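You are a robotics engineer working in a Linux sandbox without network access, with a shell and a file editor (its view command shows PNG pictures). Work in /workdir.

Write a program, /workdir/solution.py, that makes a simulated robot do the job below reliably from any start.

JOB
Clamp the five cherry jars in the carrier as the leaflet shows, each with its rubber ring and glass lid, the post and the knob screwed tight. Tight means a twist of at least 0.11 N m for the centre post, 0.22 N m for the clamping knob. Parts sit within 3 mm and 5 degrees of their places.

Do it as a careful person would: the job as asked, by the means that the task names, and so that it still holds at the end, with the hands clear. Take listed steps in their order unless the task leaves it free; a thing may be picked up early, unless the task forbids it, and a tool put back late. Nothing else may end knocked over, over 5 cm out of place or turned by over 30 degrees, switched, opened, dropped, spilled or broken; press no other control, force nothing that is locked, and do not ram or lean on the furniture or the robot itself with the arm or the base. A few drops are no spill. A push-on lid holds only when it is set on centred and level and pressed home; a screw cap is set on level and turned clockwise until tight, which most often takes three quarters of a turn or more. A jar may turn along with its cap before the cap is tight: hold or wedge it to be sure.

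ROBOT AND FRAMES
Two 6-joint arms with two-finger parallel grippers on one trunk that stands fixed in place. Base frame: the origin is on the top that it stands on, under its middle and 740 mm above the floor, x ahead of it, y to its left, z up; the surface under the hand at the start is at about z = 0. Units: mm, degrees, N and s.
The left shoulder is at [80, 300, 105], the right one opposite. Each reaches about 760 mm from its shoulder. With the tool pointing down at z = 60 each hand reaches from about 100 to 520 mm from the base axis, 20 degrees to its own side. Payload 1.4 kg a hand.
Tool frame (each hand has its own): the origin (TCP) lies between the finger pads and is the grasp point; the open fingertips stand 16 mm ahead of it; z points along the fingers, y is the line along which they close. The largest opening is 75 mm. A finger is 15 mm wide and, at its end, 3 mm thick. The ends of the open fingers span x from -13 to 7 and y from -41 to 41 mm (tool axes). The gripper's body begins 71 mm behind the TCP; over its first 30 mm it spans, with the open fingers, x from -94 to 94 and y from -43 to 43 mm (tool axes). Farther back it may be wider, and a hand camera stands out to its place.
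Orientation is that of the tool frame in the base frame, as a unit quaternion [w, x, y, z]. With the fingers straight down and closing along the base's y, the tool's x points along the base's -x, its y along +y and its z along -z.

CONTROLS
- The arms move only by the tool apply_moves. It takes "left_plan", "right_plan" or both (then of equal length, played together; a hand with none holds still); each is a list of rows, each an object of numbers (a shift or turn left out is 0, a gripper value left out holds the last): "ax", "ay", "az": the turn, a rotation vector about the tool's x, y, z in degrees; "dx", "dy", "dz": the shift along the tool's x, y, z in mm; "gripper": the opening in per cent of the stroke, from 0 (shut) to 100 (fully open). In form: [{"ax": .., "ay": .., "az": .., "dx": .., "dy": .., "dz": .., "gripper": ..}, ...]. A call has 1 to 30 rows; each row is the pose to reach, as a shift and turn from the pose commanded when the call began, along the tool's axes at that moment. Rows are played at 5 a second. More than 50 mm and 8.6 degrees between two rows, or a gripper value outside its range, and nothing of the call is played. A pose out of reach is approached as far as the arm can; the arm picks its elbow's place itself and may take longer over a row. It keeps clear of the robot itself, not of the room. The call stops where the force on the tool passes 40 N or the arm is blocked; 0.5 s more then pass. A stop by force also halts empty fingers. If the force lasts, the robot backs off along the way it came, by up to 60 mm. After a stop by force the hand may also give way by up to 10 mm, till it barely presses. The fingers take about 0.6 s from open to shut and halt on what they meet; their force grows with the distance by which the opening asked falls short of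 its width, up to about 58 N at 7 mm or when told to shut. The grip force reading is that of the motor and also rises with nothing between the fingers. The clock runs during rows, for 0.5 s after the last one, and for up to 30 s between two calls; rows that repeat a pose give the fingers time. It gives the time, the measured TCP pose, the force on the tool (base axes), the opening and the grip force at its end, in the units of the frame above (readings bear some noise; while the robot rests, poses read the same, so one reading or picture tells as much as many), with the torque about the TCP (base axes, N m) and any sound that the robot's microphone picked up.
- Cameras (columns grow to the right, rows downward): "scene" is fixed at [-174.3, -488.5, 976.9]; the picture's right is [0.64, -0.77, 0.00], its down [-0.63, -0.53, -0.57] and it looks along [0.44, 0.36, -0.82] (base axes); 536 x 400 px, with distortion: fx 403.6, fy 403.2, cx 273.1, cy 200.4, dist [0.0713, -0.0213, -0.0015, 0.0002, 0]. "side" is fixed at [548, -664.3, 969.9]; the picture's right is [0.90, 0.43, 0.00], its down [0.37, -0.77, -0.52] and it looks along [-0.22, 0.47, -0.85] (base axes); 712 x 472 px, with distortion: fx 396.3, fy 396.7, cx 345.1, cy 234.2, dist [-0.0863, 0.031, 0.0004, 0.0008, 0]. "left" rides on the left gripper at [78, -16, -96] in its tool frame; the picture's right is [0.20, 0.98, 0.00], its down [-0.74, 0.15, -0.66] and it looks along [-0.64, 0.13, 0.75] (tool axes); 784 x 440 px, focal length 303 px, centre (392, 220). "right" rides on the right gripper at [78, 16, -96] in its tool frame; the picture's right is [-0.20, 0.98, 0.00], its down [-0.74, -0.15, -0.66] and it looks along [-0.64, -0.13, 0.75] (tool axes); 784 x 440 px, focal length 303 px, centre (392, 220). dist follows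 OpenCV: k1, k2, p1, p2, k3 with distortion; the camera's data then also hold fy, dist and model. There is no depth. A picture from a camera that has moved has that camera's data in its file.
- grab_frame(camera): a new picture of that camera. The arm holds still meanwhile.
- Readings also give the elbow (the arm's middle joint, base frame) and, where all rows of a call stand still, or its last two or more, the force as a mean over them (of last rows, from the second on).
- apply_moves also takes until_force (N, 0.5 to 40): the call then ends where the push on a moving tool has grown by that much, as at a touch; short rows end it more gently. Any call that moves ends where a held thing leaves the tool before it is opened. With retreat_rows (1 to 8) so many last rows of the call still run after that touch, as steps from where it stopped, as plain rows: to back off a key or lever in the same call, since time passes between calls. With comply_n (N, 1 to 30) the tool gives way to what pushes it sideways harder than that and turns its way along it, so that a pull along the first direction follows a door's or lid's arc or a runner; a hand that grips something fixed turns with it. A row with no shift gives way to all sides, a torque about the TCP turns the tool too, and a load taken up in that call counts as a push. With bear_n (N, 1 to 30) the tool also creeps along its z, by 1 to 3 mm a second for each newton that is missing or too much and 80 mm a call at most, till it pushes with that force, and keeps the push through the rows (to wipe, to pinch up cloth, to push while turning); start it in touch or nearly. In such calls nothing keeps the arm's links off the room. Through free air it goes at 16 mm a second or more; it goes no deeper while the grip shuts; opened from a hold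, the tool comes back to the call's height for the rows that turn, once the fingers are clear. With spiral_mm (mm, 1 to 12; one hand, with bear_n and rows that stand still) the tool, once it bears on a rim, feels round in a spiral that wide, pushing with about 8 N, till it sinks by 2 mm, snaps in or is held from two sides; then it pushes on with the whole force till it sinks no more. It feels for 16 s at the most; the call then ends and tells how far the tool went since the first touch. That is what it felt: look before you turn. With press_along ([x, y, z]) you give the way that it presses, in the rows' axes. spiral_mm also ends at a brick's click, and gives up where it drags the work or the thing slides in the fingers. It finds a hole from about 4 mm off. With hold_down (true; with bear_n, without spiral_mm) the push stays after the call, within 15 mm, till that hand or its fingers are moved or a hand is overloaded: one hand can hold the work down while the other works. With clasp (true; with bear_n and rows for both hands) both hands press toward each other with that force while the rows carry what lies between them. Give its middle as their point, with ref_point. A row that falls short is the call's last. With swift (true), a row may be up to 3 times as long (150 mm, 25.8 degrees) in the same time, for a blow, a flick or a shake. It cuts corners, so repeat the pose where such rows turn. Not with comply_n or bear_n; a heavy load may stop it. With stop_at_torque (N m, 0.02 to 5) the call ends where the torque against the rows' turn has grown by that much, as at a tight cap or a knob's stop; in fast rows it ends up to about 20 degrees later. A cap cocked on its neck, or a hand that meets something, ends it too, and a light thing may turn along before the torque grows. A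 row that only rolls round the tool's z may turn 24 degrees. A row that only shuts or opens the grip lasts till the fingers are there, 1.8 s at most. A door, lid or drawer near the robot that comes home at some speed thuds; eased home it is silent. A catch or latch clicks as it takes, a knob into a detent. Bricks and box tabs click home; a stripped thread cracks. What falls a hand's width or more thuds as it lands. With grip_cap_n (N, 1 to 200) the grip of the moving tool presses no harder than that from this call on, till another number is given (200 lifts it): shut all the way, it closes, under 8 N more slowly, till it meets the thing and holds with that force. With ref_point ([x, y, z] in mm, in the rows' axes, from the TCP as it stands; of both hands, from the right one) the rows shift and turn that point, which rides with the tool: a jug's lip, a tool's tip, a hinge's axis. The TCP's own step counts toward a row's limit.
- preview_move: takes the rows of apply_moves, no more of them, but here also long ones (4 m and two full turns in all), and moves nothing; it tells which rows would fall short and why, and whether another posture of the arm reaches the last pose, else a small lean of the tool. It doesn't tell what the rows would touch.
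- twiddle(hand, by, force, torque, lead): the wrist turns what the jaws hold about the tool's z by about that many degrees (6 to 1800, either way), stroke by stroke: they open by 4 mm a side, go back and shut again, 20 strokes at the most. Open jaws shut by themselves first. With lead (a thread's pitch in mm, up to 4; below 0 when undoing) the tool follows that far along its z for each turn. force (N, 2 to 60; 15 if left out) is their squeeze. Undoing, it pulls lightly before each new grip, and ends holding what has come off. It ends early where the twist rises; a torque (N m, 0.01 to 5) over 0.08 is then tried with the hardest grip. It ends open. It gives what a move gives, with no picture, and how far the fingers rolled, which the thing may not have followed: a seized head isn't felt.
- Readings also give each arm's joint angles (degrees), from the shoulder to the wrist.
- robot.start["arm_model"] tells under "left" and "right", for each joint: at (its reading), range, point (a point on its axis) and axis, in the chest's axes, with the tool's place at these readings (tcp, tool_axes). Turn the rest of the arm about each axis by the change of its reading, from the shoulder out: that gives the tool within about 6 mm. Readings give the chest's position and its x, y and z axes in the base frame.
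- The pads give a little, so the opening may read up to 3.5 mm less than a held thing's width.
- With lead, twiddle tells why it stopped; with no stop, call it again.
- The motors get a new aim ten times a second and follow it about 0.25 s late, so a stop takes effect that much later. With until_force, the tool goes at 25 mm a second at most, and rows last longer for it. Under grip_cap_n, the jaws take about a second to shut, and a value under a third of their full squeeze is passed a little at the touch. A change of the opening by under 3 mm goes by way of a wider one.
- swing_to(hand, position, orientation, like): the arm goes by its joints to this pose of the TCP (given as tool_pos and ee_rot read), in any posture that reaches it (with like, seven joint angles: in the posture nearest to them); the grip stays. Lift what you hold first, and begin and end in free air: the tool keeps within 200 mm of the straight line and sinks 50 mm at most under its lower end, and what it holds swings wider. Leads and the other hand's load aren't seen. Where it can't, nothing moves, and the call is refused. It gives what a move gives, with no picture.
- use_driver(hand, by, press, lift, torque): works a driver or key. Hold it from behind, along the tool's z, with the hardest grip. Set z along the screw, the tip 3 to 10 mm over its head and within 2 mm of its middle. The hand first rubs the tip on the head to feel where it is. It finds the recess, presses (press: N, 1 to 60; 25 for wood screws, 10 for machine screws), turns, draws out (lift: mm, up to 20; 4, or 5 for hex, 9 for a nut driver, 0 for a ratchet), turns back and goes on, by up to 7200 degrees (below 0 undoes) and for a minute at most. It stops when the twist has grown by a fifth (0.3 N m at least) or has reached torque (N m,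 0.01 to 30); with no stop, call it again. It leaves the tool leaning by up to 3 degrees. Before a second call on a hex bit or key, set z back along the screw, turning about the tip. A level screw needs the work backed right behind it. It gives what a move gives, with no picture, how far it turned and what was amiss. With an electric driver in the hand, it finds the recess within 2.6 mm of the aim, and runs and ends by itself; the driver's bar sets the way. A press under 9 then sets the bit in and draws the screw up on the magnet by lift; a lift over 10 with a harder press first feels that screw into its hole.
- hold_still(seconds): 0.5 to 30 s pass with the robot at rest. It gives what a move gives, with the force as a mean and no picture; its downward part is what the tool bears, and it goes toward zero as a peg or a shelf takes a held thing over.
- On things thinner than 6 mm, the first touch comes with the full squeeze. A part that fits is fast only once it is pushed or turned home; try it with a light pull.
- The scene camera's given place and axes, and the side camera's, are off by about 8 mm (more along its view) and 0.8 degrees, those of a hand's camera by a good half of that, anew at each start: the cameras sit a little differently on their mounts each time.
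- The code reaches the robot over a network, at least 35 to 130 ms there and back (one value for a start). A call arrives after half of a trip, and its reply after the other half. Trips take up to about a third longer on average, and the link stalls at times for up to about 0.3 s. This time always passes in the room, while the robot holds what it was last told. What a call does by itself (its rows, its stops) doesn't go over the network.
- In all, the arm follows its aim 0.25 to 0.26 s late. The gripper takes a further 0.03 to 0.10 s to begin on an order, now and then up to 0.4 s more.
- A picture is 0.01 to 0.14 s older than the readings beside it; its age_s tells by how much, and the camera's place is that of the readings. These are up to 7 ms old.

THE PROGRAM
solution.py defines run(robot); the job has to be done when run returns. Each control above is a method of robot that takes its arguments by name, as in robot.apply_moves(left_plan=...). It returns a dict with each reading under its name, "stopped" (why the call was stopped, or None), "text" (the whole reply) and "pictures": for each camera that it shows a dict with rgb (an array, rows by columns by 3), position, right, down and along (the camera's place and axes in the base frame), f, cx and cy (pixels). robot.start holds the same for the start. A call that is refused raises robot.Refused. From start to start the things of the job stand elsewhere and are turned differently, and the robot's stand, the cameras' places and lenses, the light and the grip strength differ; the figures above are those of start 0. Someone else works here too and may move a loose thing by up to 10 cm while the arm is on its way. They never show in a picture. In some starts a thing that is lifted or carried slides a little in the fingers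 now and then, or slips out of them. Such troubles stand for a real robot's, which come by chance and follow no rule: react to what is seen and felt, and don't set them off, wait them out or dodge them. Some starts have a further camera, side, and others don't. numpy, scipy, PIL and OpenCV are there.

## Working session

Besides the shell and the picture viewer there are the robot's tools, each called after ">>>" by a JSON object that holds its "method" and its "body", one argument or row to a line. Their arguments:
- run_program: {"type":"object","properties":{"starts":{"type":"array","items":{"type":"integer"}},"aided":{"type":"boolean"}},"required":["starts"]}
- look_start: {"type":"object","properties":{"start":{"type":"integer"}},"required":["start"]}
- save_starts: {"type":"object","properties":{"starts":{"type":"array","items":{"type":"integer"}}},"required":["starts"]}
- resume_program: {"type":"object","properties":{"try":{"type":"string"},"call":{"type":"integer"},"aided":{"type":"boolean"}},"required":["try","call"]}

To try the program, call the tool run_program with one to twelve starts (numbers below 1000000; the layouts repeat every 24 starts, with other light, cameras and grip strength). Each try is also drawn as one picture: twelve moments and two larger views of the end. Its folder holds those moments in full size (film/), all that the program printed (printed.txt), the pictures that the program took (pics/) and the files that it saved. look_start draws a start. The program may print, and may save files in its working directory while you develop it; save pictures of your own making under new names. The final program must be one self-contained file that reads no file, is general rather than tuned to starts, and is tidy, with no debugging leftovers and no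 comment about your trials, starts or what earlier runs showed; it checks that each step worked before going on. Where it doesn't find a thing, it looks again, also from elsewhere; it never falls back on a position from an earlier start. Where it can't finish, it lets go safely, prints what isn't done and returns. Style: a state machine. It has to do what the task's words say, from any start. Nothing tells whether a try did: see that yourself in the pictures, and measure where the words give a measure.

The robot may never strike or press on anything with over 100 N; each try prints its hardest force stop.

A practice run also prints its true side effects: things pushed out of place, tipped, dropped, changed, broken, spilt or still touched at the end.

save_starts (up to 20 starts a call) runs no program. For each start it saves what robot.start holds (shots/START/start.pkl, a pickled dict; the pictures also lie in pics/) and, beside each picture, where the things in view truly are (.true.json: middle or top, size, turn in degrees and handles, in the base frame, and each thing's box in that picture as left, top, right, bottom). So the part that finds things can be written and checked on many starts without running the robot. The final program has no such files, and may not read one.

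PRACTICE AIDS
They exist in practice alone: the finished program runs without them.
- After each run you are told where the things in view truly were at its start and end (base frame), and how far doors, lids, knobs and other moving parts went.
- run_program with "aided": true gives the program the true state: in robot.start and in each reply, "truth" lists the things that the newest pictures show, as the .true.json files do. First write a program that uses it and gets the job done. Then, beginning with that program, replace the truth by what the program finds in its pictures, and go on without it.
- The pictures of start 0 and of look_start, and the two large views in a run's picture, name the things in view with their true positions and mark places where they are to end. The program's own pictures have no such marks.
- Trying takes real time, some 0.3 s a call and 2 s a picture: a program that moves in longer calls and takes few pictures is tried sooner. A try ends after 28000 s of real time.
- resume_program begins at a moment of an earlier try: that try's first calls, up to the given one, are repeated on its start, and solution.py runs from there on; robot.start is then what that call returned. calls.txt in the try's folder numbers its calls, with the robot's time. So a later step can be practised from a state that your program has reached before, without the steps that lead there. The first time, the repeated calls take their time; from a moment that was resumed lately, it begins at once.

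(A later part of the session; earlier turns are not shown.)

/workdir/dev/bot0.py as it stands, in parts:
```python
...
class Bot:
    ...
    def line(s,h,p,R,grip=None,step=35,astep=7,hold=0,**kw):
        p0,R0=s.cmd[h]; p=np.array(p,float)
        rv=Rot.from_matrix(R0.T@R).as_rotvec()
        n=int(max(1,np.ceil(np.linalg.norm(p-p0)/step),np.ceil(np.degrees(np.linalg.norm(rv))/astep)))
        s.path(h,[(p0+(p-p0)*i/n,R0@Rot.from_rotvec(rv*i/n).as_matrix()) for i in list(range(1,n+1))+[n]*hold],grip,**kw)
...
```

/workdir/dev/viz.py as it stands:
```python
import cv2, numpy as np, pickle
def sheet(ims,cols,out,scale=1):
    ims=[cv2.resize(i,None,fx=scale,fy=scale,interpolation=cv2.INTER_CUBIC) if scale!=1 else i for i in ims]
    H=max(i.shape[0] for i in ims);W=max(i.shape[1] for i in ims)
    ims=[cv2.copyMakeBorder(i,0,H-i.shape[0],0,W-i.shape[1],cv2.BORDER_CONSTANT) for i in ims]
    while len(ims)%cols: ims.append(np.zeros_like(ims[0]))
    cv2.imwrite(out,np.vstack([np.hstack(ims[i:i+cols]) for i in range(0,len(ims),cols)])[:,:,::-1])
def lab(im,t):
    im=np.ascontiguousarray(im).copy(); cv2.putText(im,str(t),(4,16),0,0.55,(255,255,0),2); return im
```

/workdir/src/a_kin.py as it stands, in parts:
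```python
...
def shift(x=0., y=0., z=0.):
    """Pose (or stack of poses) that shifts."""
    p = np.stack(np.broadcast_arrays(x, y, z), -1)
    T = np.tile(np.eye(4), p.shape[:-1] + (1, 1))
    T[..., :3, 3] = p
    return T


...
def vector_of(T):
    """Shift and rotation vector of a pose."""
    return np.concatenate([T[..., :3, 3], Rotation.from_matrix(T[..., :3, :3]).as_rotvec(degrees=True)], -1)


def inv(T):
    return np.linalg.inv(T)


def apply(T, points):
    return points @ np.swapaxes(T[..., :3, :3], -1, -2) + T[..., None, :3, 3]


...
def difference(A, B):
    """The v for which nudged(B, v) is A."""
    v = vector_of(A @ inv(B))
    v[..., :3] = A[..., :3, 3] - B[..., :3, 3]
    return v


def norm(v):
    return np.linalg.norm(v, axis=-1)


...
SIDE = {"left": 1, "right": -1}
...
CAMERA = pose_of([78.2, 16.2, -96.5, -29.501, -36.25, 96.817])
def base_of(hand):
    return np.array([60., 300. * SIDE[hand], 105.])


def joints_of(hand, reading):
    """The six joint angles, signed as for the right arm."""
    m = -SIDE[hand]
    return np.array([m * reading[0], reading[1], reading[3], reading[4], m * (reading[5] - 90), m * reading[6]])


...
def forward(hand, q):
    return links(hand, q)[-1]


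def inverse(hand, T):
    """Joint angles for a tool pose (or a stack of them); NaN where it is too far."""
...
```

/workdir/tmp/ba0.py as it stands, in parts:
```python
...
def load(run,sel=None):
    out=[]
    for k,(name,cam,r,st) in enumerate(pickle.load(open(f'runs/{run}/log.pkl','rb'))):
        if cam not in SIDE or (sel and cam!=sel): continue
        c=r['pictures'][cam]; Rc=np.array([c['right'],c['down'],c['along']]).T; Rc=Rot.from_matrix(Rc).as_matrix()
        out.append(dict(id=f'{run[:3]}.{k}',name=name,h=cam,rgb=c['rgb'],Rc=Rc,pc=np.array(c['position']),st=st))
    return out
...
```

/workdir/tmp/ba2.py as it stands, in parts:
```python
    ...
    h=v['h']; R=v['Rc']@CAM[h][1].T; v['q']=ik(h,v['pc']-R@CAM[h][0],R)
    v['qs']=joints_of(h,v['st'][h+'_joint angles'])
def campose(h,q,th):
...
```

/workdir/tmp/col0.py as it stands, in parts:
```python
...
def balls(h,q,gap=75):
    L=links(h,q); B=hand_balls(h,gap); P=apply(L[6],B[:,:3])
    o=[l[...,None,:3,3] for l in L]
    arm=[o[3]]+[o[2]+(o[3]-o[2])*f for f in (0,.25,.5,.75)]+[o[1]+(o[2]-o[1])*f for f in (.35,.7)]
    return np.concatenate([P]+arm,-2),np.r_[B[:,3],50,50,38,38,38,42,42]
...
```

View /workdir/tmp/a.png

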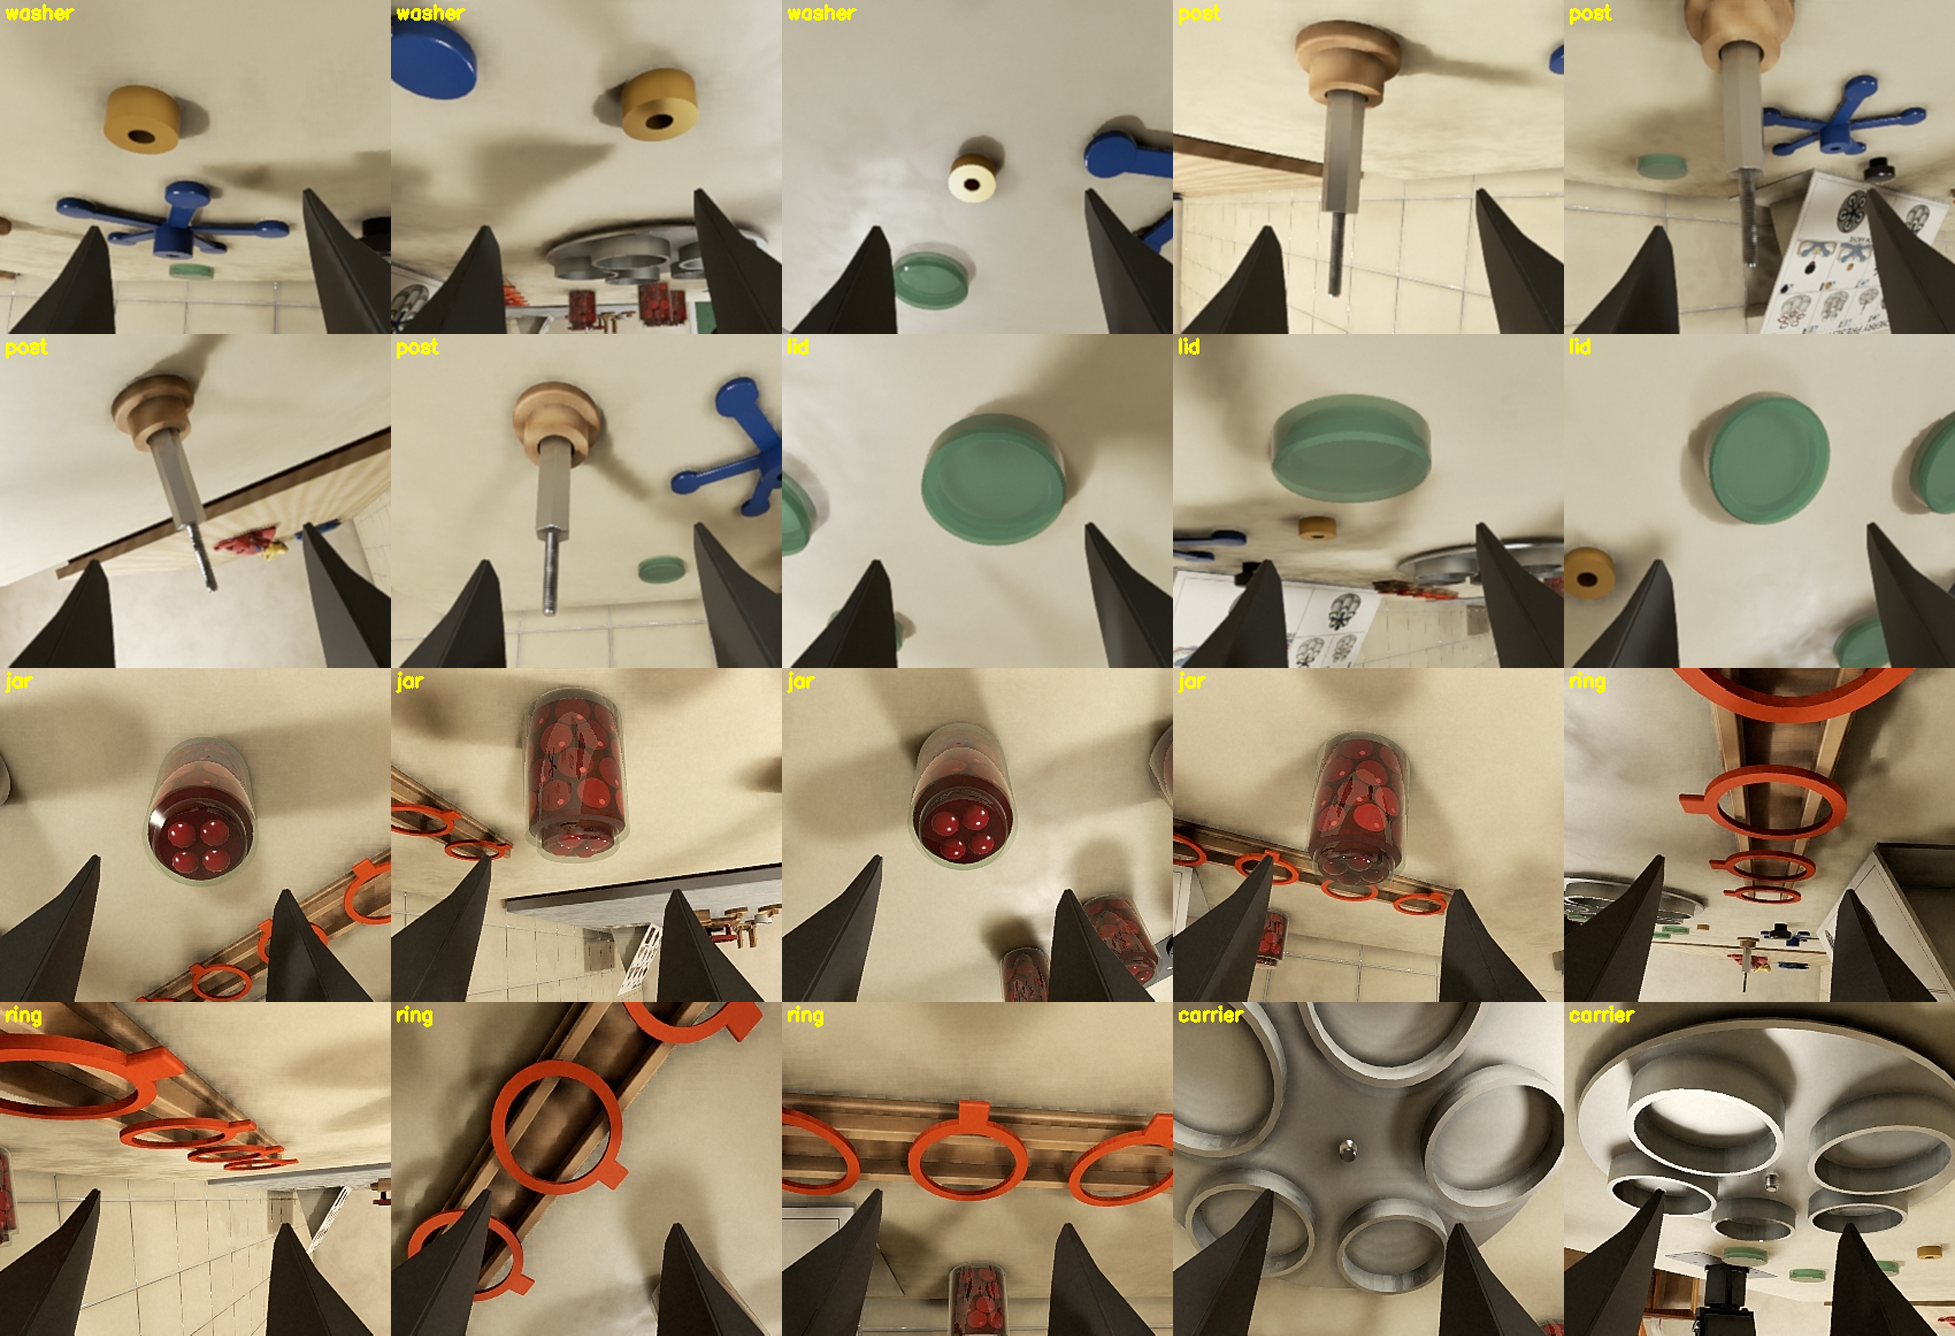

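```bash
cd /workdir; cat > dev/x1.py <<'E'
import pickle
class B:
    def __init__(s,robot):
        s.r=robot; s.st=robot.start; s.cmd={h:s.pose(h) for h in SIDE}; s.log=[]
    def pose(s,h):
        T=shift(*s.st[h+'_tool_pos']); T[:3,:3]=Rotation.from_quat(np.roll(s.st[h+'_ee_rot'],-1)).as_matrix(); return T
    def rows(s,h,Ts,tag='',grip=None,**kw):
        rows=[dict(zip(('dx','dy','dz','ax','ay','az'),map(float,vector_of(inv(s.cmd[h])@T)))) for T in Ts]
        if grip is not None:
            for r in rows: r['gripper']=grip
        s.st=s.r.apply_moves(**{h+'_plan':rows},**kw); s.cmd[h]=Ts[-1]
        s.log.append((tag,h,Ts[-1],s.pose(h),{k:v for k,v in s.st.items() if k not in('truth','pictures')}))
        if s.st['stopped'] or 'out of reach' in s.st['text']: print('STOP',tag,s.st['stopped']); s.cmd[h]=s.pose(h)
    def joint(s,h,q,tag='',hold=1):
        q0=inverse(h,s.cmd[h]); n=int(np.ceil(np.abs(q-q0).max()/3.))+0
        Ts=[forward(h,q0+(q-q0)*i/n) for i in list(range(1,n+1))+[n]*hold]
        for i in range(0,len(Ts),30): s.rows(h,Ts[i:i+30],tag)
def run(robot):
    b=B(robot); rng=np.random.default_rng(0)
    for h,q0 in (('right',np.array([-5,22,78,76,0,0.])),('left',np.array([10,-5,105,70,10,60.]))):
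        b.joint(h,q0)
        for v in np.r_[np.arange(.2,1.7,.2),np.arange(1.4,-1.7,-.2),np.arange(-1.4,.1,.2)]:
            b.rows(h,[forward(h,q0+v)],'sweep')
        b.joint(h,q0+[6,-6,-6,-6,6,6],'big',0)
        for i in range(4): b.rows(h,[b.cmd[h]],'wait')
        for k in range(40):
            b.joint(h,q0+rng.uniform(-1,1,6)*[25,8,8,8,15,30]-[0,8,8,0,0,0],'rand',k%3)
            for j in range(3): b.rows(h,[forward(h,inverse(h,b.cmd[h])+rng.normal(0,.6,6))],'small')
    pickle.dump(b.log,open('log.pkl','wb'))
E
cat src/a_kin.py dev/x1.py > solution.py
```

```text
(no output)
```

>>> {"method": "run_program", "body": {
  "starts": [0,3],
  "aided": true
}}

```text
start 0: the program ran to its end; ended at 460 s after 396 calls; force stops 0; side effects: none; picture: runs/008_start0/film.png
truly, at the start (base frame, mm): jar carrier middle [302.0, -48.0, 11.0], turned -80.0 degrees; cherry jar middle [366.0, 282.0, 38.0], turned 0.0 degrees; rubber ring middle [513.0, 394.0, 18.0], turned 176.0 degrees; glass lid middle [184.0, -499.0, 7.0], turned 73.0 degrees; cherry jar middle [248.0, 194.0, 38.0], turned 130.0 degrees; rubber ring middle [507.0, 314.0, 18.0], turned 176.0 degrees; glass lid middle [162.0, -372.0, 7.0], turned -24.0 degrees; cherry jar middle [692.0, 243.0, 38.0], turned -174.0 degrees; rubber ring middle [501.0, 234.0, 18.0], turned 176.0 degrees; glass lid middle [648.0, -426.0, 7.0], turned 36.0 degrees; cherry jar middle [180.0, 327.0, 38.0], turned -131.0 degrees; rubber ring middle [496.0, 154.0, 18.0], turned 176.0 degrees; glass lid middle [150.0, -226.0, 7.0], turned 71.0 degrees; cherry jar middle [196.0, 428.0, 38.0], turned 43.0 degrees; rubber ring middle [490.0, 75.0, 18.0], turned 176.0 degrees; glass lid middle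 [275.0, -353.0, 7.0], turned -73.0 degrees
truly, at the end (base frame, mm): jar carrier middle [302.0, -48.0, 11.0], turned -80.0 degrees; cherry jar middle [366.0, 282.0, 38.0], turned 0.0 degrees; rubber ring middle [513.0, 394.0, 18.0], turned 176.0 degrees; glass lid middle [184.0, -499.0, 7.0], turned 73.0 degrees; cherry jar middle [248.0, 194.0, 38.0], turned 130.0 degrees; rubber ring middle [507.0, 314.0, 18.0], turned 176.0 degrees; glass lid middle [162.0, -372.0, 7.0], turned -24.0 degrees; cherry jar middle [692.0, 243.0, 38.0], turned -174.0 degrees; rubber ring middle [501.0, 234.0, 18.0], turned 176.0 degrees; glass lid middle [648.0, -426.0, 7.0], turned 36.0 degrees; cherry jar middle [180.0, 327.0, 38.0], turned -131.0 degrees; rubber ring middle [496.0, 154.0, 18.0], turned 176.0 degrees; glass lid middle [150.0, -226.0, 7.0], turned 71.0 degrees; cherry jar middle [196.0, 428.0, 38.0], turned 43.0 degrees; rubber ring middle [490.0, 75.0, 18.0], turned 176.0 degrees; glass lid middle [275.0, -353.0, 7.0], turned -73.0 degrees

start 3: the program ran to its end; ended at 482 s after 396 calls; force stops 0; side effects: none; picture: runs/008_start3/film.png
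truly, at the start (base frame, mm): jar carrier middle [200.0, -98.0, 11.0], turned 96.0 degrees; cherry jar middle [182.0, 85.0, 38.0], turned 93.0 degrees; rubber ring middle [423.0, 326.0, 18.0], turned 176.0 degrees; glass lid middle [317.0, -538.0, 7.0], turned -46.0 degrees; cherry jar middle [284.0, 166.0, 38.0], turned 177.0 degrees; rubber ring middle [418.0, 246.0, 18.0], turned 176.0 degrees; glass lid middle [572.0, -601.0, 7.0], turned -96.0 degrees; cherry jar middle [283.0, 79.0, 38.0], turned -80.0 degrees; rubber ring middle [413.0, 166.0, 18.0], turned 176.0 degrees; glass lid middle [286.0, -433.0, 7.0], turned -105.0 degrees; cherry jar middle [83.0, 135.0, 38.0], turned 37.0 degrees; rubber ring middle [407.0, 86.0, 18.0], turned 176.0 degrees; glass lid middle [329.0, -295.0, 7.0], turned -54.0 degrees; cherry jar middle [282.0, 353.0, 38.0], turned -113.0 degrees; rubber ring middle [402.0, 6.0, 18.0], turned 176.0 degrees; glass lid middle [371.0, -163.0, 7.0], turned -109.0 degrees
truly, at the end (base frame, mm): jar carrier middle [200.0, -98.0, 11.0], turned 96.0 degrees; cherry jar middle [182.0, 85.0, 38.0], turned 93.0 degrees; rubber ring middle [423.0, 326.0, 18.0], turned 176.0 degrees; glass lid middle [317.0, -538.0, 7.0], turned -46.0 degrees; cherry jar middle [284.0, 166.0, 38.0], turned 177.0 degrees; rubber ring middle [418.0, 246.0, 18.0], turned 176.0 degrees; glass lid middle [572.0, -601.0, 7.0], turned -96.0 degrees; cherry jar middle [283.0, 79.0, 38.0], turned -80.0 degrees; rubber ring middle [413.0, 166.0, 18.0], turned 176.0 degrees; glass lid middle [286.0, -433.0, 7.0], turned -105.0 degrees; cherry jar middle [83.0, 135.0, 38.0], turned 37.0 degrees; rubber ring middle [407.0, 86.0, 18.0], turned 176.0 degrees; glass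 lid middle [329.0, -295.0, 7.0], turned -54.0 degrees; cherry jar middle [282.0, 353.0, 38.0], turned -113.0 degrees; rubber ring middle [402.0, 6.0, 18.0], turned 176.0 degrees; glass lid middle [371.0, -163.0, 7.0], turned -109.0 degrees
```

```bash
cd /workdir; cat > tmp/s1.py <<'E'
exec(open('src/a_kin.py').read()); import pickle
np.set_printoptions(precision=2,suppress=True,linewidth=170)
import matplotlib; matplotlib.use('Agg'); import matplotlib.pyplot as P
f,ax=P.subplots(4,6,figsize=(20,12))
for i,s in enumerate((0,3)):
  L=pickle.load(open(f'runs/008_start{s}/log.pkl','rb'))
  if s==0: print(L[5][4])
  for k,h in enumerate(('right','left')):
    S=[l for l in L if l[0]=='sweep' and l[1]==h]
    c=np.array([inverse(h,l[2]) for l in S]); m=np.array([inverse(h,l[3]) for l in S]); m2=np.array([joints_of(h,l[4][h+'_joint angles']) for l in S])
    for j in range(6): ax[2*i+k,j].plot(c[:,j],m[:,j],'.-',c[:,j],m2[:,j],'x',c[:,j],c[:,j],'k:')
    for l in L:
        if l[1]==h and l[0] in('big','wait'): print(l[0],inverse(h,l[3])-inverse(h,l[2]),l[4]['time'],l[4][h+'_force'])
P.tight_layout(); P.savefig('tmp/a.png',dpi=80)
E
python tmp/s1.py
```

```text
Traceback (most recent call last):
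  File "/workdir/tmp/s1.py", line 3, in <module>
    import matplotlib; matplotlib.use('Agg'); import matplotlib.pyplot as P
    ^^^^^^^^^^^^^^^^^
ModuleNotFoundError: No module named 'matplotlib'
```

```bash
cd /workdir; cat >> dev/viz.py <<'E'
def plot(series,title='',W=320,H=260,line=True):
    im=np.full((H,W,3),255,np.uint8); xs=np.concatenate([np.asarray(s[0],float) for s in series]); ys=np.concatenate([np.asarray(s[1],float) for s in series])
    x0,x1,y0,y1=np.nanmin(xs),np.nanmax(xs)+1e-9,np.nanmin(ys),np.nanmax(ys)+1e-9
    f=lambda x,y:(int(10+(x-x0)/(x1-x0)*(W-20)),int(H-16-(y-y0)/(y1-y0)*(H-40)))
    if y0<0<y1: cv2.line(im,f(x0,0),f(x1,0),(200,200,200))
    if x0<0<x1: cv2.line(im,f(0,y0),f(0,y1),(200,200,200))
    for (x,y),c in zip(series,[(0,0,220),(220,0,0),(0,150,0),(0,0,0),(200,0,200),(0,180,180)]*3):
        p=[f(a,b) for a,b in zip(x,y) if np.isfinite(a+b)]
        for a in p: cv2.circle(im,a,2,c,-1)
        if line: cv2.polylines(im,[np.array(p)],False,c)
    cv2.putText(im,f'{title} y {y0:.2f}..{y1:.2f}',(2,12),0,.42,(0,0,0)); cv2.putText(im,f'x {x0:.2f}..{x1:.2f}',(2,H-3),0,.42,(0,0,0)); return im
E
cat > tmp/s1.py <<'E'
exec(open('src/a_kin.py').read()); exec(open('dev/viz.py').read())
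np.set_printoptions(precision=2,suppress=True,linewidth=170)
ims=[]
for i,s in enumerate((0,3)):
  L=pickle.load(open(f'runs/008_start{s}/log.pkl','rb'))
  if s==0: print({k:v for k,v in L[5][4].items() if k!='text' and 'left' not in k})
  for k,h in enumerate(('right','left')):
    S=[l for l in L if l[0]=='sweep' and l[1]==h]
    c=np.array([inverse(h,l[2]) for l in S]); m=np.array([inverse(h,l[3]) for l in S]); m2=np.array([joints_of(h,l[4][h+'_joint angles']) for l in S])
    for j in range(6): ims.append(plot([(c[:,j],m[:,j]-c[:,j]),(c[:,j],m2[:,j]-c[:,j])],f'{s}{h} j{j+1}'))
    for l in L:
        if l[1]==h and l[0] in('big','wait') and s==0: print(l[0],inverse(h,l[3])-inverse(h,l[2]),l[4]['time'],l[4][h+'_force'])
sheet(ims,6,'tmp/a.png')
E
python tmp/s1.py
```

```text
{'stopped': None, 'time': 5.1, 'right_tool_pos': [394.6, -324.6, 115.1], 'right_ee_rot': [0.009, 0.04, 0.999, -0.006], 'right_force': [-1.2, -0.7, 0.0], 'right_ft_torque': [0.07, 0.01, 0.02], 'right_finger_gap': 74.9, 'right_gripper_force': 0.1, 'right_joint angles': [-4.0, 22.9, 0.0, 79.0, 76.9, 90.7, 0.7], 'right_elbow': [182.9, -307.9, 347.9], "right joints allow a turn about the tool's z of": [120.0, -120.0], 'chest position': [-0.0, 0.1, 104.8], 'chest axes': [[1.0, 0.0, 0.0], [0.0, 1.0, 0.0], [0.0, 0.0, 1.0]]}
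big [-0.03 -0.01  0.3   0.3  -0.29 -0.27] 26.9 [-0.5, -0.1, -1.4]
wait [-0.03 -0.11  0.42  0.18 -0.29 -0.27] 27.6 [-0.8, -0.4, -1.2]
wait [-0.03 -0.1   0.42  0.16 -0.29 -0.27] 28.4 [-1.3, -0.3, -1.0]
wait [-0.03 -0.09  0.39  0.19 -0.29 -0.27] 29.1 [-1.4, -0.7, -0.7]
wait [-0.03 -0.09  0.39  0.19 -0.29 -0.27] 29.9 [-0.8, 0.1, -1.3]
big [-0.42 -0.21  0.54 -0.12 -0.47 -0.52] 256.3 [0.8, 1.0, 3.1]
wait [-0.42 -0.2   0.5  -0.07 -0.45 -0.41] 257.0 [1.5, 0.5, 1.7]
wait [-0.42 -0.2   0.5  -0.07 -0.45 -0.41] 257.8 [1.2, -0.6, -0.2]
wait [-0.41 -0.22  0.54 -0.09 -0.45 -0.4 ] 258.5 [1.0, 0.0, 1.6]
wait [-0.41 -0.22  0.54 -0.09 -0.45 -0.4 ] 259.3 [1.7, 0.5, 1.1]
```

View /workdir/tmp/a.png

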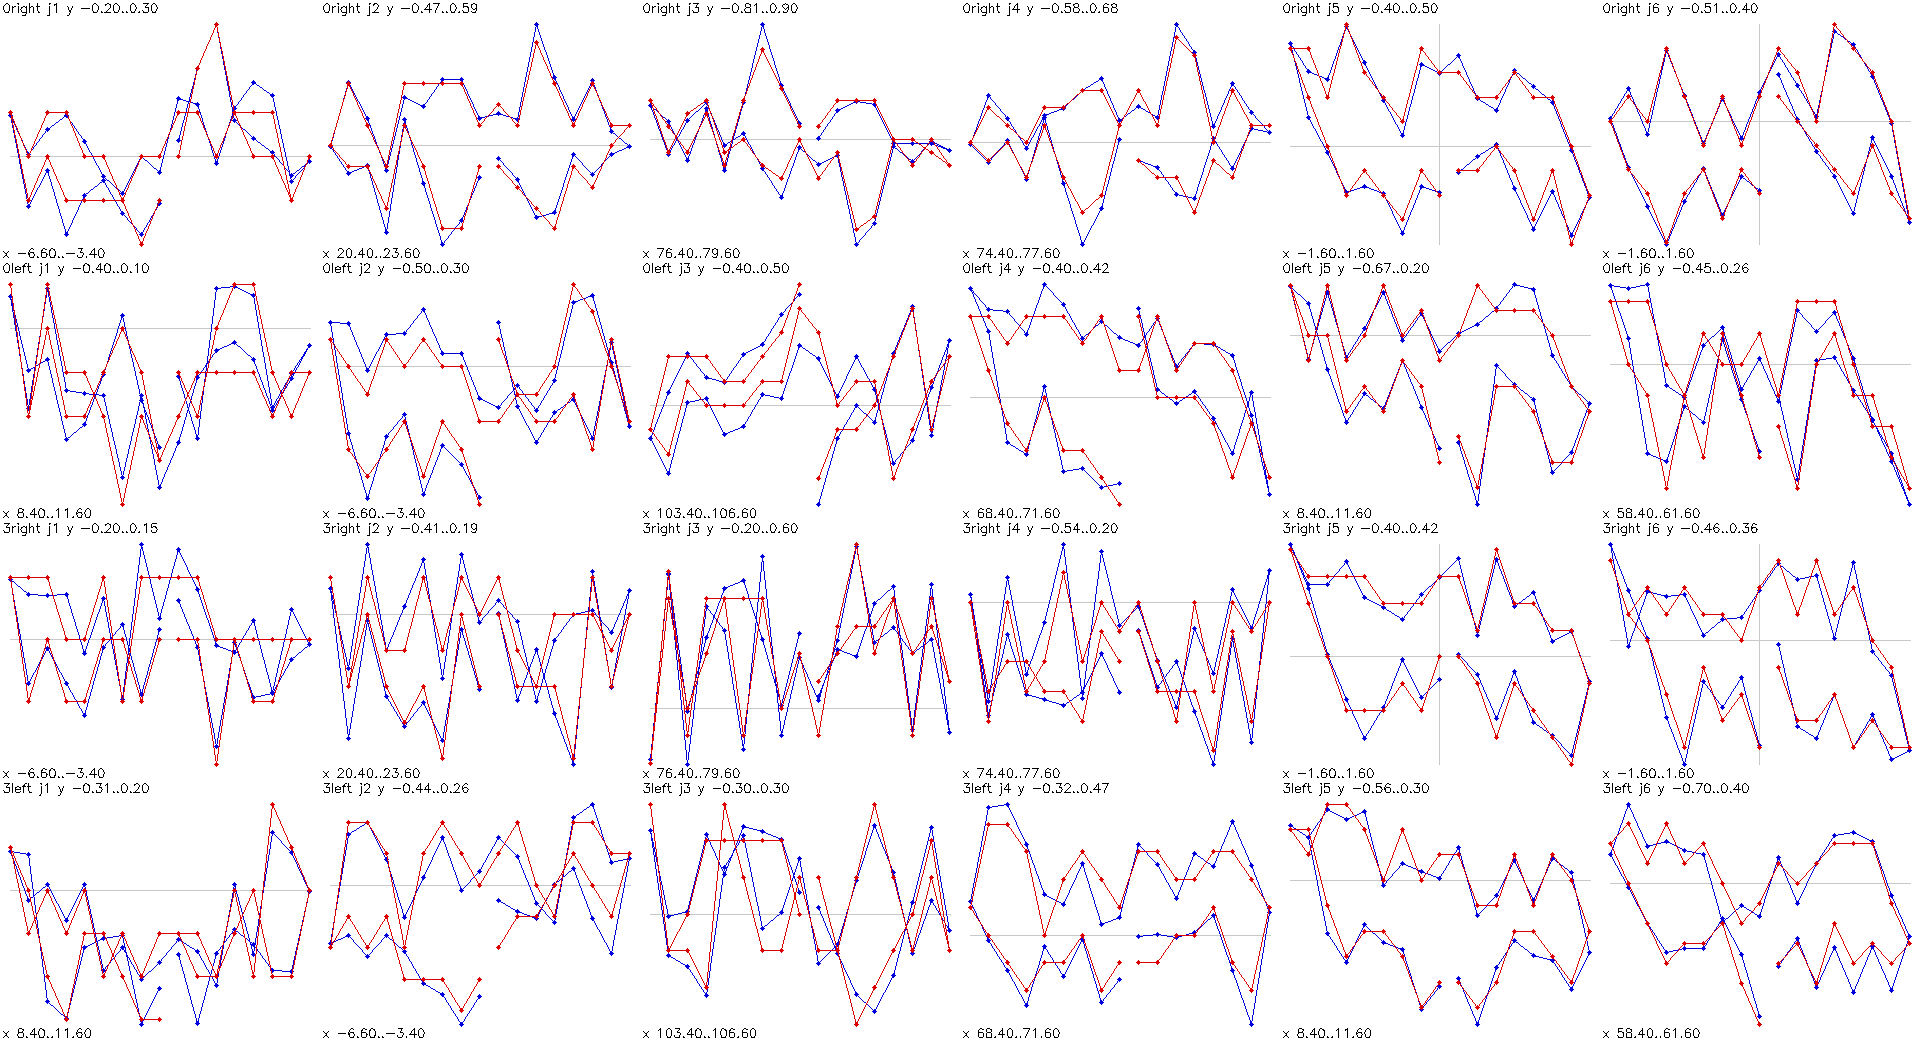

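```bash
cd /workdir; cat > tmp/s1.py <<'E'
exec(open('src/a_kin.py').read()); exec(open('dev/viz.py').read())
np.set_printoptions(precision=1,suppress=True,linewidth=170)
for i,s in enumerate((0,3)):
  L=pickle.load(open(f'runs/008_start{s}/log.pkl','rb'))
  for k,h in enumerate(('right','left')):
    for tag in('sweep','rand','small'):
        S=[l for l in L if l[0]==tag and l[1]==h]
        e=np.array([difference(l[3],l[2]) for l in S]); ej=np.array([joints_of(h,l[4][h+'_joint angles'])-inverse(h,l[2]) for l in S])
        print(s,h,tag,e.mean(0),e.std(0),(ej.mean(0)*10),(ej.std(0)*10),np.std([l[4][h+'_force'] for l in S],0))
L=pickle.load(open(f'runs/008_start0/log.pkl','rb'))
h='right'
for l in [l for l in L if l[0]=='sweep' and l[1]==h][:22]:
    q=joints_of(h,l[4][h+'_joint angles']); print(round(inverse(h,l[2])[4],1),q-[-5,22,78,76,0,0],difference(l[3],l[2]),l[4][h+'_force'],l[4][h+'_ft_torque'])
E
python tmp/s1.py
```

```text
0 right sweep [-0.2 -0.1 -0.1 -0.   0.1  0.1] [0.5 0.7 0.7 0.2 0.3 0.2] [ 0.1  0.2  0.1  0.4  0.6 -0.6] [1.  2.4 2.8 2.3 2.4 2.3] [2.3 0.5 1. ]
0 right rand [-0.3 -0.1 -0.  -0.1  0.1  0. ] [1.1 1.2 1.  0.3 0.2 0.3] [ 0.5  0.2 -0.4  1.1  1.5 -0.3] [1.6 2.5 3.8 3.1 3.4 3.2] [2.2 0.7 1.8]
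0 right small [-0.1 -0.2 -0.1 -0.2  0.1  0.1] [0.7 0.8 1.  0.2 0.3 0.2] [ 0.6  0.6 -0.7  1.1  1.7 -0.6] [1.2 2.4 3.4 2.7 2.5 2.2] [2.  0.8 1.6]
0 left sweep [-0.6 -0.3  0.1  0.1  0.1 -0. ] [0.6 0.8 0.6 0.2 0.3 0.2] [-1.2 -1.1  0.8  0.4 -1.2 -0.6] [1.2 1.8 1.9 2.1 2.2 1.9] [1.4 0.7 1. ]
0 left rand [-1.  -0.4 -0.2  0.1  0.1  0. ] [0.9 0.9 0.9 0.3 0.3 0.3] [-1.6 -2.1  1.6  0.8 -2.  -1.1] [1.5 1.6 2.1 3.1 2.8 2.9] [1.3 0.7 1.4]
0 left small [-0.9 -0.5 -0.   0.1 -0.  -0. ] [1.  0.8 0.9 0.2 0.3 0.2] [-1.3 -2.3  1.9 -0.1 -0.8 -0.8] [1.9 2.  2.5 2.8 2.6 2.7] [1.1 0.7 1.3]
3 right sweep [-0.1 -0.2 -0.4 -0.1 -0.1  0. ] [0.5 0.4 0.5 0.2 0.2 0.2] [-0.  -0.9  2.2 -1.9  0.5 -0.5] [0.8 1.4 2.  1.5 2.2 2.3] [2.7 0.5 1.2]
3 right rand [-0.4 -0.2 -0.2 -0.1  0.   0.1] [1.  0.8 0.9 0.3 0.2 0.3] [ 0.1 -1.1  1.8 -0.6  0.6 -0.9] [1.1 2.3 3.1 2.5 3.4 3.3] [2.  0.5 1.4]
3 right small [-0.3 -0.2 -0.2 -0.1 -0.   0.1] [0.8 0.6 0.9 0.2 0.3 0.2] [ 0.3 -1.1  2.1 -1.2  1.1 -0.8] [1.1 1.9 2.6 2.5 2.2 2.4] [2.2 0.6 1.5]
3 left sweep [-0.5 -0.3  0.1  0.1  0.1  0. ] [0.6 0.5 0.7 0.2 0.3 0.3] [-1.1 -0.3  0.3  0.8 -0.9 -1.2] [1.2 1.8 1.6 1.8 2.3 2.6] [1.5 0.6 1.2]
3 left rand [-1.1 -0.2 -0.1  0.1  0.1  0.1] [1.1 0.9 0.8 0.3 0.3 0.4] [-0.8 -2.   1.4  1.1 -1.2 -0.9] [1.3 1.7 2.1 3.2 2.8 3.8] [1.2 0.5 1.4]
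3 left small [-0.9 -0.4 -0.   0.   0.   0.1] [1.  0.7 0.8 0.2 0.3 0.3] [-0.8 -1.8  1.4  0.4 -0.6 -1.3] [1.4 1.6 1.8 2.3 2.3 2.8] [1.2 0.7 1.5]
0.2 [0.2 0.1 0.3 0.1 0.1 0.3] [ 0.4  0.6  0.3  0.1 -0.2 -0.1] [-1.0, -0.1, -0.3] [0.02, -0.04, 0.01]
0.4 [0.6 0.2 0.7 0.2 0.3 0.4] [-0.2  1.3 -0.   0.  -0.1  0.2] [-4.2, -0.7, -0.9] [0.0, -0.05, 0.02]
0.6 [0.9 0.3 0.9 0.4 0.6 0.5] [ 0.1  1.7  0.6 -0.  -0.3  0.4] [0.3, -1.2, 0.3] [0.03, -0.04, 0.01]
0.8 [0.9 0.4 1.1 0.4 0.7 0.6] [ 0.2  0.8  0.5  0.1 -0.4  0.3] [2.0, -0.5, 1.2] [0.05, -0.02, 0.02]
1.0 [1.  0.9 1.  0.9 0.7 0.7] [ 0.1  0.9  0.4  0.3 -0.1  0.4] [-1.2, -0.7, 0.0] [0.07, 0.01, 0.02]
1.2 [1.2 1.  1.2 1.  1.1 1.1] [ 0.7  0.5  0.7  0.2 -0.3  0.1] [1.4, -0.5, 0.0] [0.02, -0.02, 0.05]
1.4 [1.3 1.4 1.3 1.5 1.  1.1] [-0.2  0.6  0.4  0.4 -0.   0.2] [-2.5, -0.1, -1.3] [0.02, -0.03, 0.01]
1.6 [1.6 1.7 1.4 1.7 1.4 1.2] [ 0.1  0.2  0.3  0.2 -0.   0.4] [-3.1, -0.2, -1.3] [0.0, -0.01, 0.0]
1.4 [1.3 1.5 1.4 1.5 1.4 1.4] [-0.7 -0.3 -0.2  0.   0.2 -0. ] [2.0, 0.2, 0.8] [0.01, 0.01, -0.03]
1.2 [1.3 1.5 1.  1.5 1.4 1.4] [-0.7  0.5 -0.9 -0.1  0.5 -0. ] [-1.1, 0.4, -1.0] [0.04, 0.0, 0.01]
1.0 [1.1 1.1 1.  1.  1.2 1.3] [-0.1  0.5 -0.4 -0.2  0.2 -0.2] [2.4, 0.7, 1.6] [0.02, 0.03, -0.02]
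0.8 [0.9 1.1 0.2 1.3 1.1 1.2] [ 0.5 -0.   0.9 -0.3  0.2 -0.3] [3.2, 0.1, 0.2] [-0.07, 0.01, -0.01]
0.6 [ 0.6  1.1 -0.1  1.2  0.8  0.6] [ 0.5 -0.5  0.2 -0.1  0.5 -0. ] [-1.1, 0.2, -1.3] [-0.03, -0.04, -0.03]
0.4 [0.5 0.5 0.3 0.5 0.6 0.6] [-0.   0.2 -0.1 -0.2  0.2 -0. ] [1.7, 0.2, 1.2] [0.02, 0.03, -0.03]
0.2 [ 0.3  0.4 -0.1  0.5  0.5  0.5] [-0.1 -0.1 -0.  -0.3  0.2 -0.2] [3.5, 0.0, 0.4] [-0.04, 0.01, 0.01]
0.0 [0.  0.1 0.  0.1 0.3 0.1] [-0.4 -1.  -0.4 -0.3  0.2 -0.2] [-2.3, 0.5, -1.5] [-0.03, -0.04, 0.01]
-0.2 [-0.2  0.1 -0.5  0.1  0.2 -0.3] [ 0.3 -1.1  0.1 -0.3  0.3  0. ] [0.4, 0.3, -0.2] [-0.03, 0.02, -0.06]
-0.4 [-0.5 -0.1 -0.6 -0.1 -0.3 -0.3] [-0.3 -0.5 -0.8  0.   0.4 -0.2] [3.2, -0.1, 0.8] [-0.03, 0.03, -0.02]
-0.6 [-0.6 -0.3 -0.6 -0.4 -0.4 -0.7] [-1.  -0.8 -1.2 -0.2  0.4  0. ] [1.6, 0.8, -0.9] [-0.03, 0.03, 0.02]
-0.8 [-0.8 -0.5 -0.9 -0.6 -0.5 -0.7] [-0.5 -0.7 -1.1 -0.3  0.4 -0.1] [2.6, -0.3, 0.5] [-0.01, -0.01, -0.01]
-1.0 [-0.9 -1.1 -0.7 -1.  -0.5 -0.7] [-1.1 -0.5 -0.5 -0.4  0.2 -0.3] [3.3, 0.3, 0.8] [-0.02, 0.04, -0.01]
-1.2 [-1.1 -1.1 -1.  -1.1 -1.  -1.2] [-1.1 -0.4 -1.4 -0.2  0.4  0.1] [-0.8, 0.2, -0.8] [-0.02, 0.04, -0.03]
```

```bash
cd /workdir; cat > tmp/sv.py <<'E'
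exec(open('src/a_kin.py').read()); exec(open('dev/viz.py').read()); exec(open('tmp/col0.py').read()); import json
np.set_printoptions(precision=1,suppress=True,linewidth=170)
MIR=np.diag([1,-1,1,1.])
def cam(h): return CAMERA if h=='right' else MIR@CAMERA@np.diag([-1,1,1,1.])
m=cv2.imread('tmp/mean_right.png',0); MK={'right':cv2.dilate((m<90).astype(np.uint8),np.ones((15,15)))>0}; MK['left']=MK['right'][:,::-1]
P=np.array([t['centre'] for s in range(24) for t in json.load(open(f'shots/{s}/pics/000_scene.true.json'))['things']])
gx,gy=np.meshgrid(np.arange(-100,800,10.),np.arange(-850,850,10.),indexing='ij'); G=np.c_[gx.ravel(),gy.ravel(),0*gx.ravel()+10]
def seen(h,q,G):
    C=forward(h,q)@cam(h); ok=np.ones(len(G),bool)
    B,r=balls(h,q); B,r=B[-7:],r[-7:]; B=np.vstack([B,base_of(h),base_of(h)-[0,0,60]]); r=np.r_[r,50,50]
    for d in ([30,0,0],[-30,0,0],[0,30,0],[0,-30,0]):
        X=apply(inv(C),G+d); uv=X[:,:2]/np.maximum(X[:,2:],1)*303.2+[391.5,219.5]
        o=(uv[:,0]>3)&(uv[:,0]<780)&(uv[:,1]>3)&(uv[:,1]<436); u=np.clip(uv,0,[783,439]).astype(int)
        ok&=o&~MK[h][u[:,1],u[:,0]]&(X[:,2]<520)
    D=G-C[:3,3]; D/=norm(D)[:,None]; t=(B-C[:3,3])@D.T; dist=np.sqrt(np.maximum(norm(B-C[:3,3])[:,None]**2-t**2,0))
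    return ok&~((dist<r[:,None])&(t>0)).any(0)
SV=[(0,-25,95,70,0,0),(45,-25,95,70,0,0),(48,-5,75,85,40,90),(22,5,65,85,-40,-90),(5,15,55,85,40,90),(-25,15,55,85,-40,-90),(-40,5,65,85,40,90),(-75,-5,75,85,-40,-90),(-100,-15,85,85,40,90)]
if __name__=='__main__':
  cov=np.zeros(len(G)); cp=np.zeros(len(P)); ims=[]
  for h in SIDE:
    for q in SV:
        q=np.array(q,float)*([1]*6 if h=='right' else [-1,1,1,1,-1,-1]); s=seen(h,q,G); cov+=s; cp+=seen(h,q,P); C=forward(h,q)@cam(h); B,r=balls(h,q)
        if h=='right': print(q,C[:3,3],C[:3,2],'low',(B[:,2]-r).min().round(),'leaf',(B[:,0]+r-.41*B[:,2]).max().round(),'y',(B[:,1]+r).max().round()); ims.append(np.dstack([s.reshape(gx.shape)[::-1,::-1]*255]*3).astype(np.uint8))
  im=np.dstack([np.clip(cov.reshape(gx.shape)*50,0,255)]*3).astype(np.uint8)
  for p in P: im[int((p[0]+105)/10),int((p[1]+855)/10)]=(255,0,0)
  ims.append(im[::-1,::-1]); sheet(ims,4,'tmp/a.png',2.5); print(np.bincount(cp.astype(int)),P[cp<2])
E
python tmp/sv.py
```

```text
[  0. -25.  95.  70.   0.   0.] [ 177.  -283.8  295.7] [ 1.  -0.1 -0.2] low 147.0 leaf 205.0 y -238.0
[ 45. -25.  95.  70.   0.   0.] [ 131.2 -205.8  295.7] [ 0.8  0.6 -0.2] low 147.0 leaf 159.0 y -64.0
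[48. -5. 75. 85. 40. 90.] [230.2 -38.2 328.3] [ 0.7 -0.7 -0.2] low 155.0 leaf 228.0 y -15.0
[ 22.   5.  65.  85. -40. -90.] [ 379.7 -223.4  314.6] [-0.2  1.  -0.1] low 155.0 leaf 273.0 y -66.0
[ 5. 15. 55. 85. 40. 90.] [ 454.  -216.6  320.3] [ 0.  -1.  -0.2] low 152.0 leaf 383.0 y -191.0
[-25.  15.  55.  85. -40. -90.] [ 375.1 -500.7  306.6] [ 0.6  0.8 -0.1] low 152.0 leaf 370.0 y -277.0
[-40.   5.  65.  85.  40.  90.] [ 362.9 -490.5  328.3] [-0.7 -0.7 -0.2] low 155.0 leaf 251.0 y -276.0
[-75.  -5.  75.  85. -40. -90.] [  85.1 -582.2  314.6] [ 1.   0.1 -0.1] low 155.0 leaf 107.0 y -247.0
[-100.  -15.   85.   85.   40.   90.] [  62.3 -567.6  320.3] [-1.   0.2 -0.2] low 152.0 leaf 23.0 y -202.0
[ 27 114 136  82  23   2] [[ 184. -499.    7.]
 [ 162. -372.    7.]
 [ 648. -426.    7.]
 [ 180.  327.   38.]
 [ 150. -226.    7.]
 [ 196.  428.   38.]
 [ 185. -259.    7.]
 [ 294. -243.    7.]
 [ 131.  442.   38.]
 [ 194. -111.    7.]
 [ 241.   24.   38.]
 [ 126.  104.   38.]
 [ 218.  310.   38.]
 [ 125. -463.    7.]
 [ 200.  -98.   11.]
 [ 182.   85.   38.]
 [ 283.   79.   38.]
 [  83.  135.   38.]
 [ 329. -295.    7.]
 [ 371. -163.    7.]
 [ 117.   29.    7.]
 [ 185.  449.   38.]
 [ 219. -182.    7.]
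 [ 323. -362.    7.]
 [ 154.  -62.   38.]
 [ 367. -243.    7.]
 [  27.  147.   38.]
 [ 239. -294.    7.]
 [ 205.  320.   38.]
 [ 247. -211.    7.]
 [ 217. -382.    7.]
 [ 112.   57.   38.]
 [ 332. -350.    7.]
 [ 256.  272.   11.]
 [ 475.  655.   18.]
 [ 120.  -76.    7.]
 [ 154.  433.   38.]
 [ 191. -189.    7.]
 [ 158.   96.    7.]
 [ 169.  213.   38.]
 [ 125.  -37.    7.]
 [ 676.  318.   38.]
 [ 247. -277.    7.]
 [ 587.  359.   38.]
 [ 218.  325.   38.]
 [ 362.  688.   38.]
 [ 117. -128.    7.]
 [ 170. -254.    7.]
 [ 316.  369.   38.]
 [ 149.   30.    7.]
 [ 616.  467.   38.]
 [ 126.  168.   38.]
 [ 145.    6.   38.]
 [ 255. -416.    7.]
 [ 166.  -85.   38.]
 [ 153. -189.    7.]
 [ 125.  167.   38.]
 [ 149. -411.    7.]
 [ 292.  347.   38.]
 [ 148.   15.   38.]
 [ 267.   32.   11.]
 [ 160. -133.   38.]
 [  87.  163.   38.]
 [ 182. -466.    7.]
 [ 211.  239.   38.]
 [  44. -159.    7.]
 [ 207.  -68.   11.]
 [ 223.  125.   38.]
 [ 175. -518.    7.]
 [ 281.  240.   38.]
 [ 258. -276.   11.]
 [ 278.   11.   38.]
 [ 194. -471.    7.]
 [ 112. -102.   38.]
 [ 174.   12.   38.]
 [ 142. -726.    7.]
 [   2. -478.    7.]
 [ 421. -175.   18.]
 [ 244. -656.    7.]
 [ 199.  -44.   38.]
 [ 318. -738.    7.]
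 [ 288. -620.    7.]
 [ 225.   73.   38.]
 [  92. -478.    7.]
 [ 114.  160.   38.]
 [ 163. -258.    7.]
 [ 188. -374.    7.]
 [ 319. -387.    7.]
 [ 151.  -27.   38.]
 [ 168. -117.    7.]
 [ 146.  -86.    7.]
 [ 143.   94.    7.]
 [ 227. -307.    7.]
 [ 149. -195.    7.]
 [ 178.  350.   38.]
 [ 275. -408.    7.]
 [ 187.  238.   38.]
 [ 269. -161.    7.]
 [ 129.   88.    7.]
 [ 607.  477.   38.]
 [  69. -134.    7.]
 [ 274.  373.   38.]
 [ 358. -382.    7.]
 [ 174. -127.   11.]
 [ 157.  113.   38.]
 [ 450. -192.    7.]
 [ 184.  240.   38.]
 [ 468.  201.   18.]
 [ 215. -336.    7.]
 [ 244. -669.    7.]
 [ 326. -298.    7.]
 [ 147.  157.    7.]
 [ 242. -182.    7.]
 [  80.  468.   38.]
 [ 574.  432.   38.]
 [ 203.  -53.    7.]
 [ 645.  486.   38.]
 [ 278. -169.    7.]
 [ 373.  620.   38.]
 [  38. -118.    7.]
 [ 173. -387.    7.]
 [ 174.  304.   38.]
 [ 580.  434.   38.]
 [ 471.  218.   18.]
 [ 271. -176.    7.]
 [ 152. -174.    7.]
 [ 233.   29.   11.]
 [ 308. -332.    7.]
 [ 203.  378.   38.]
 [ 115.  420.   38.]
 [ 179. -136.    7.]
 [ 207.  203.   38.]
 [ 261. -232.    7.]
 [ 145.  -57.   38.]
 [ 236. -217.    7.]
 [ 394. -592.    7.]
 [ 186.  125.   38.]
 [ 655.  358.   38.]
 [ 334. -251.    7.]
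 [ 235.  303.   38.]
 [ 182. -466.    7.]]
```

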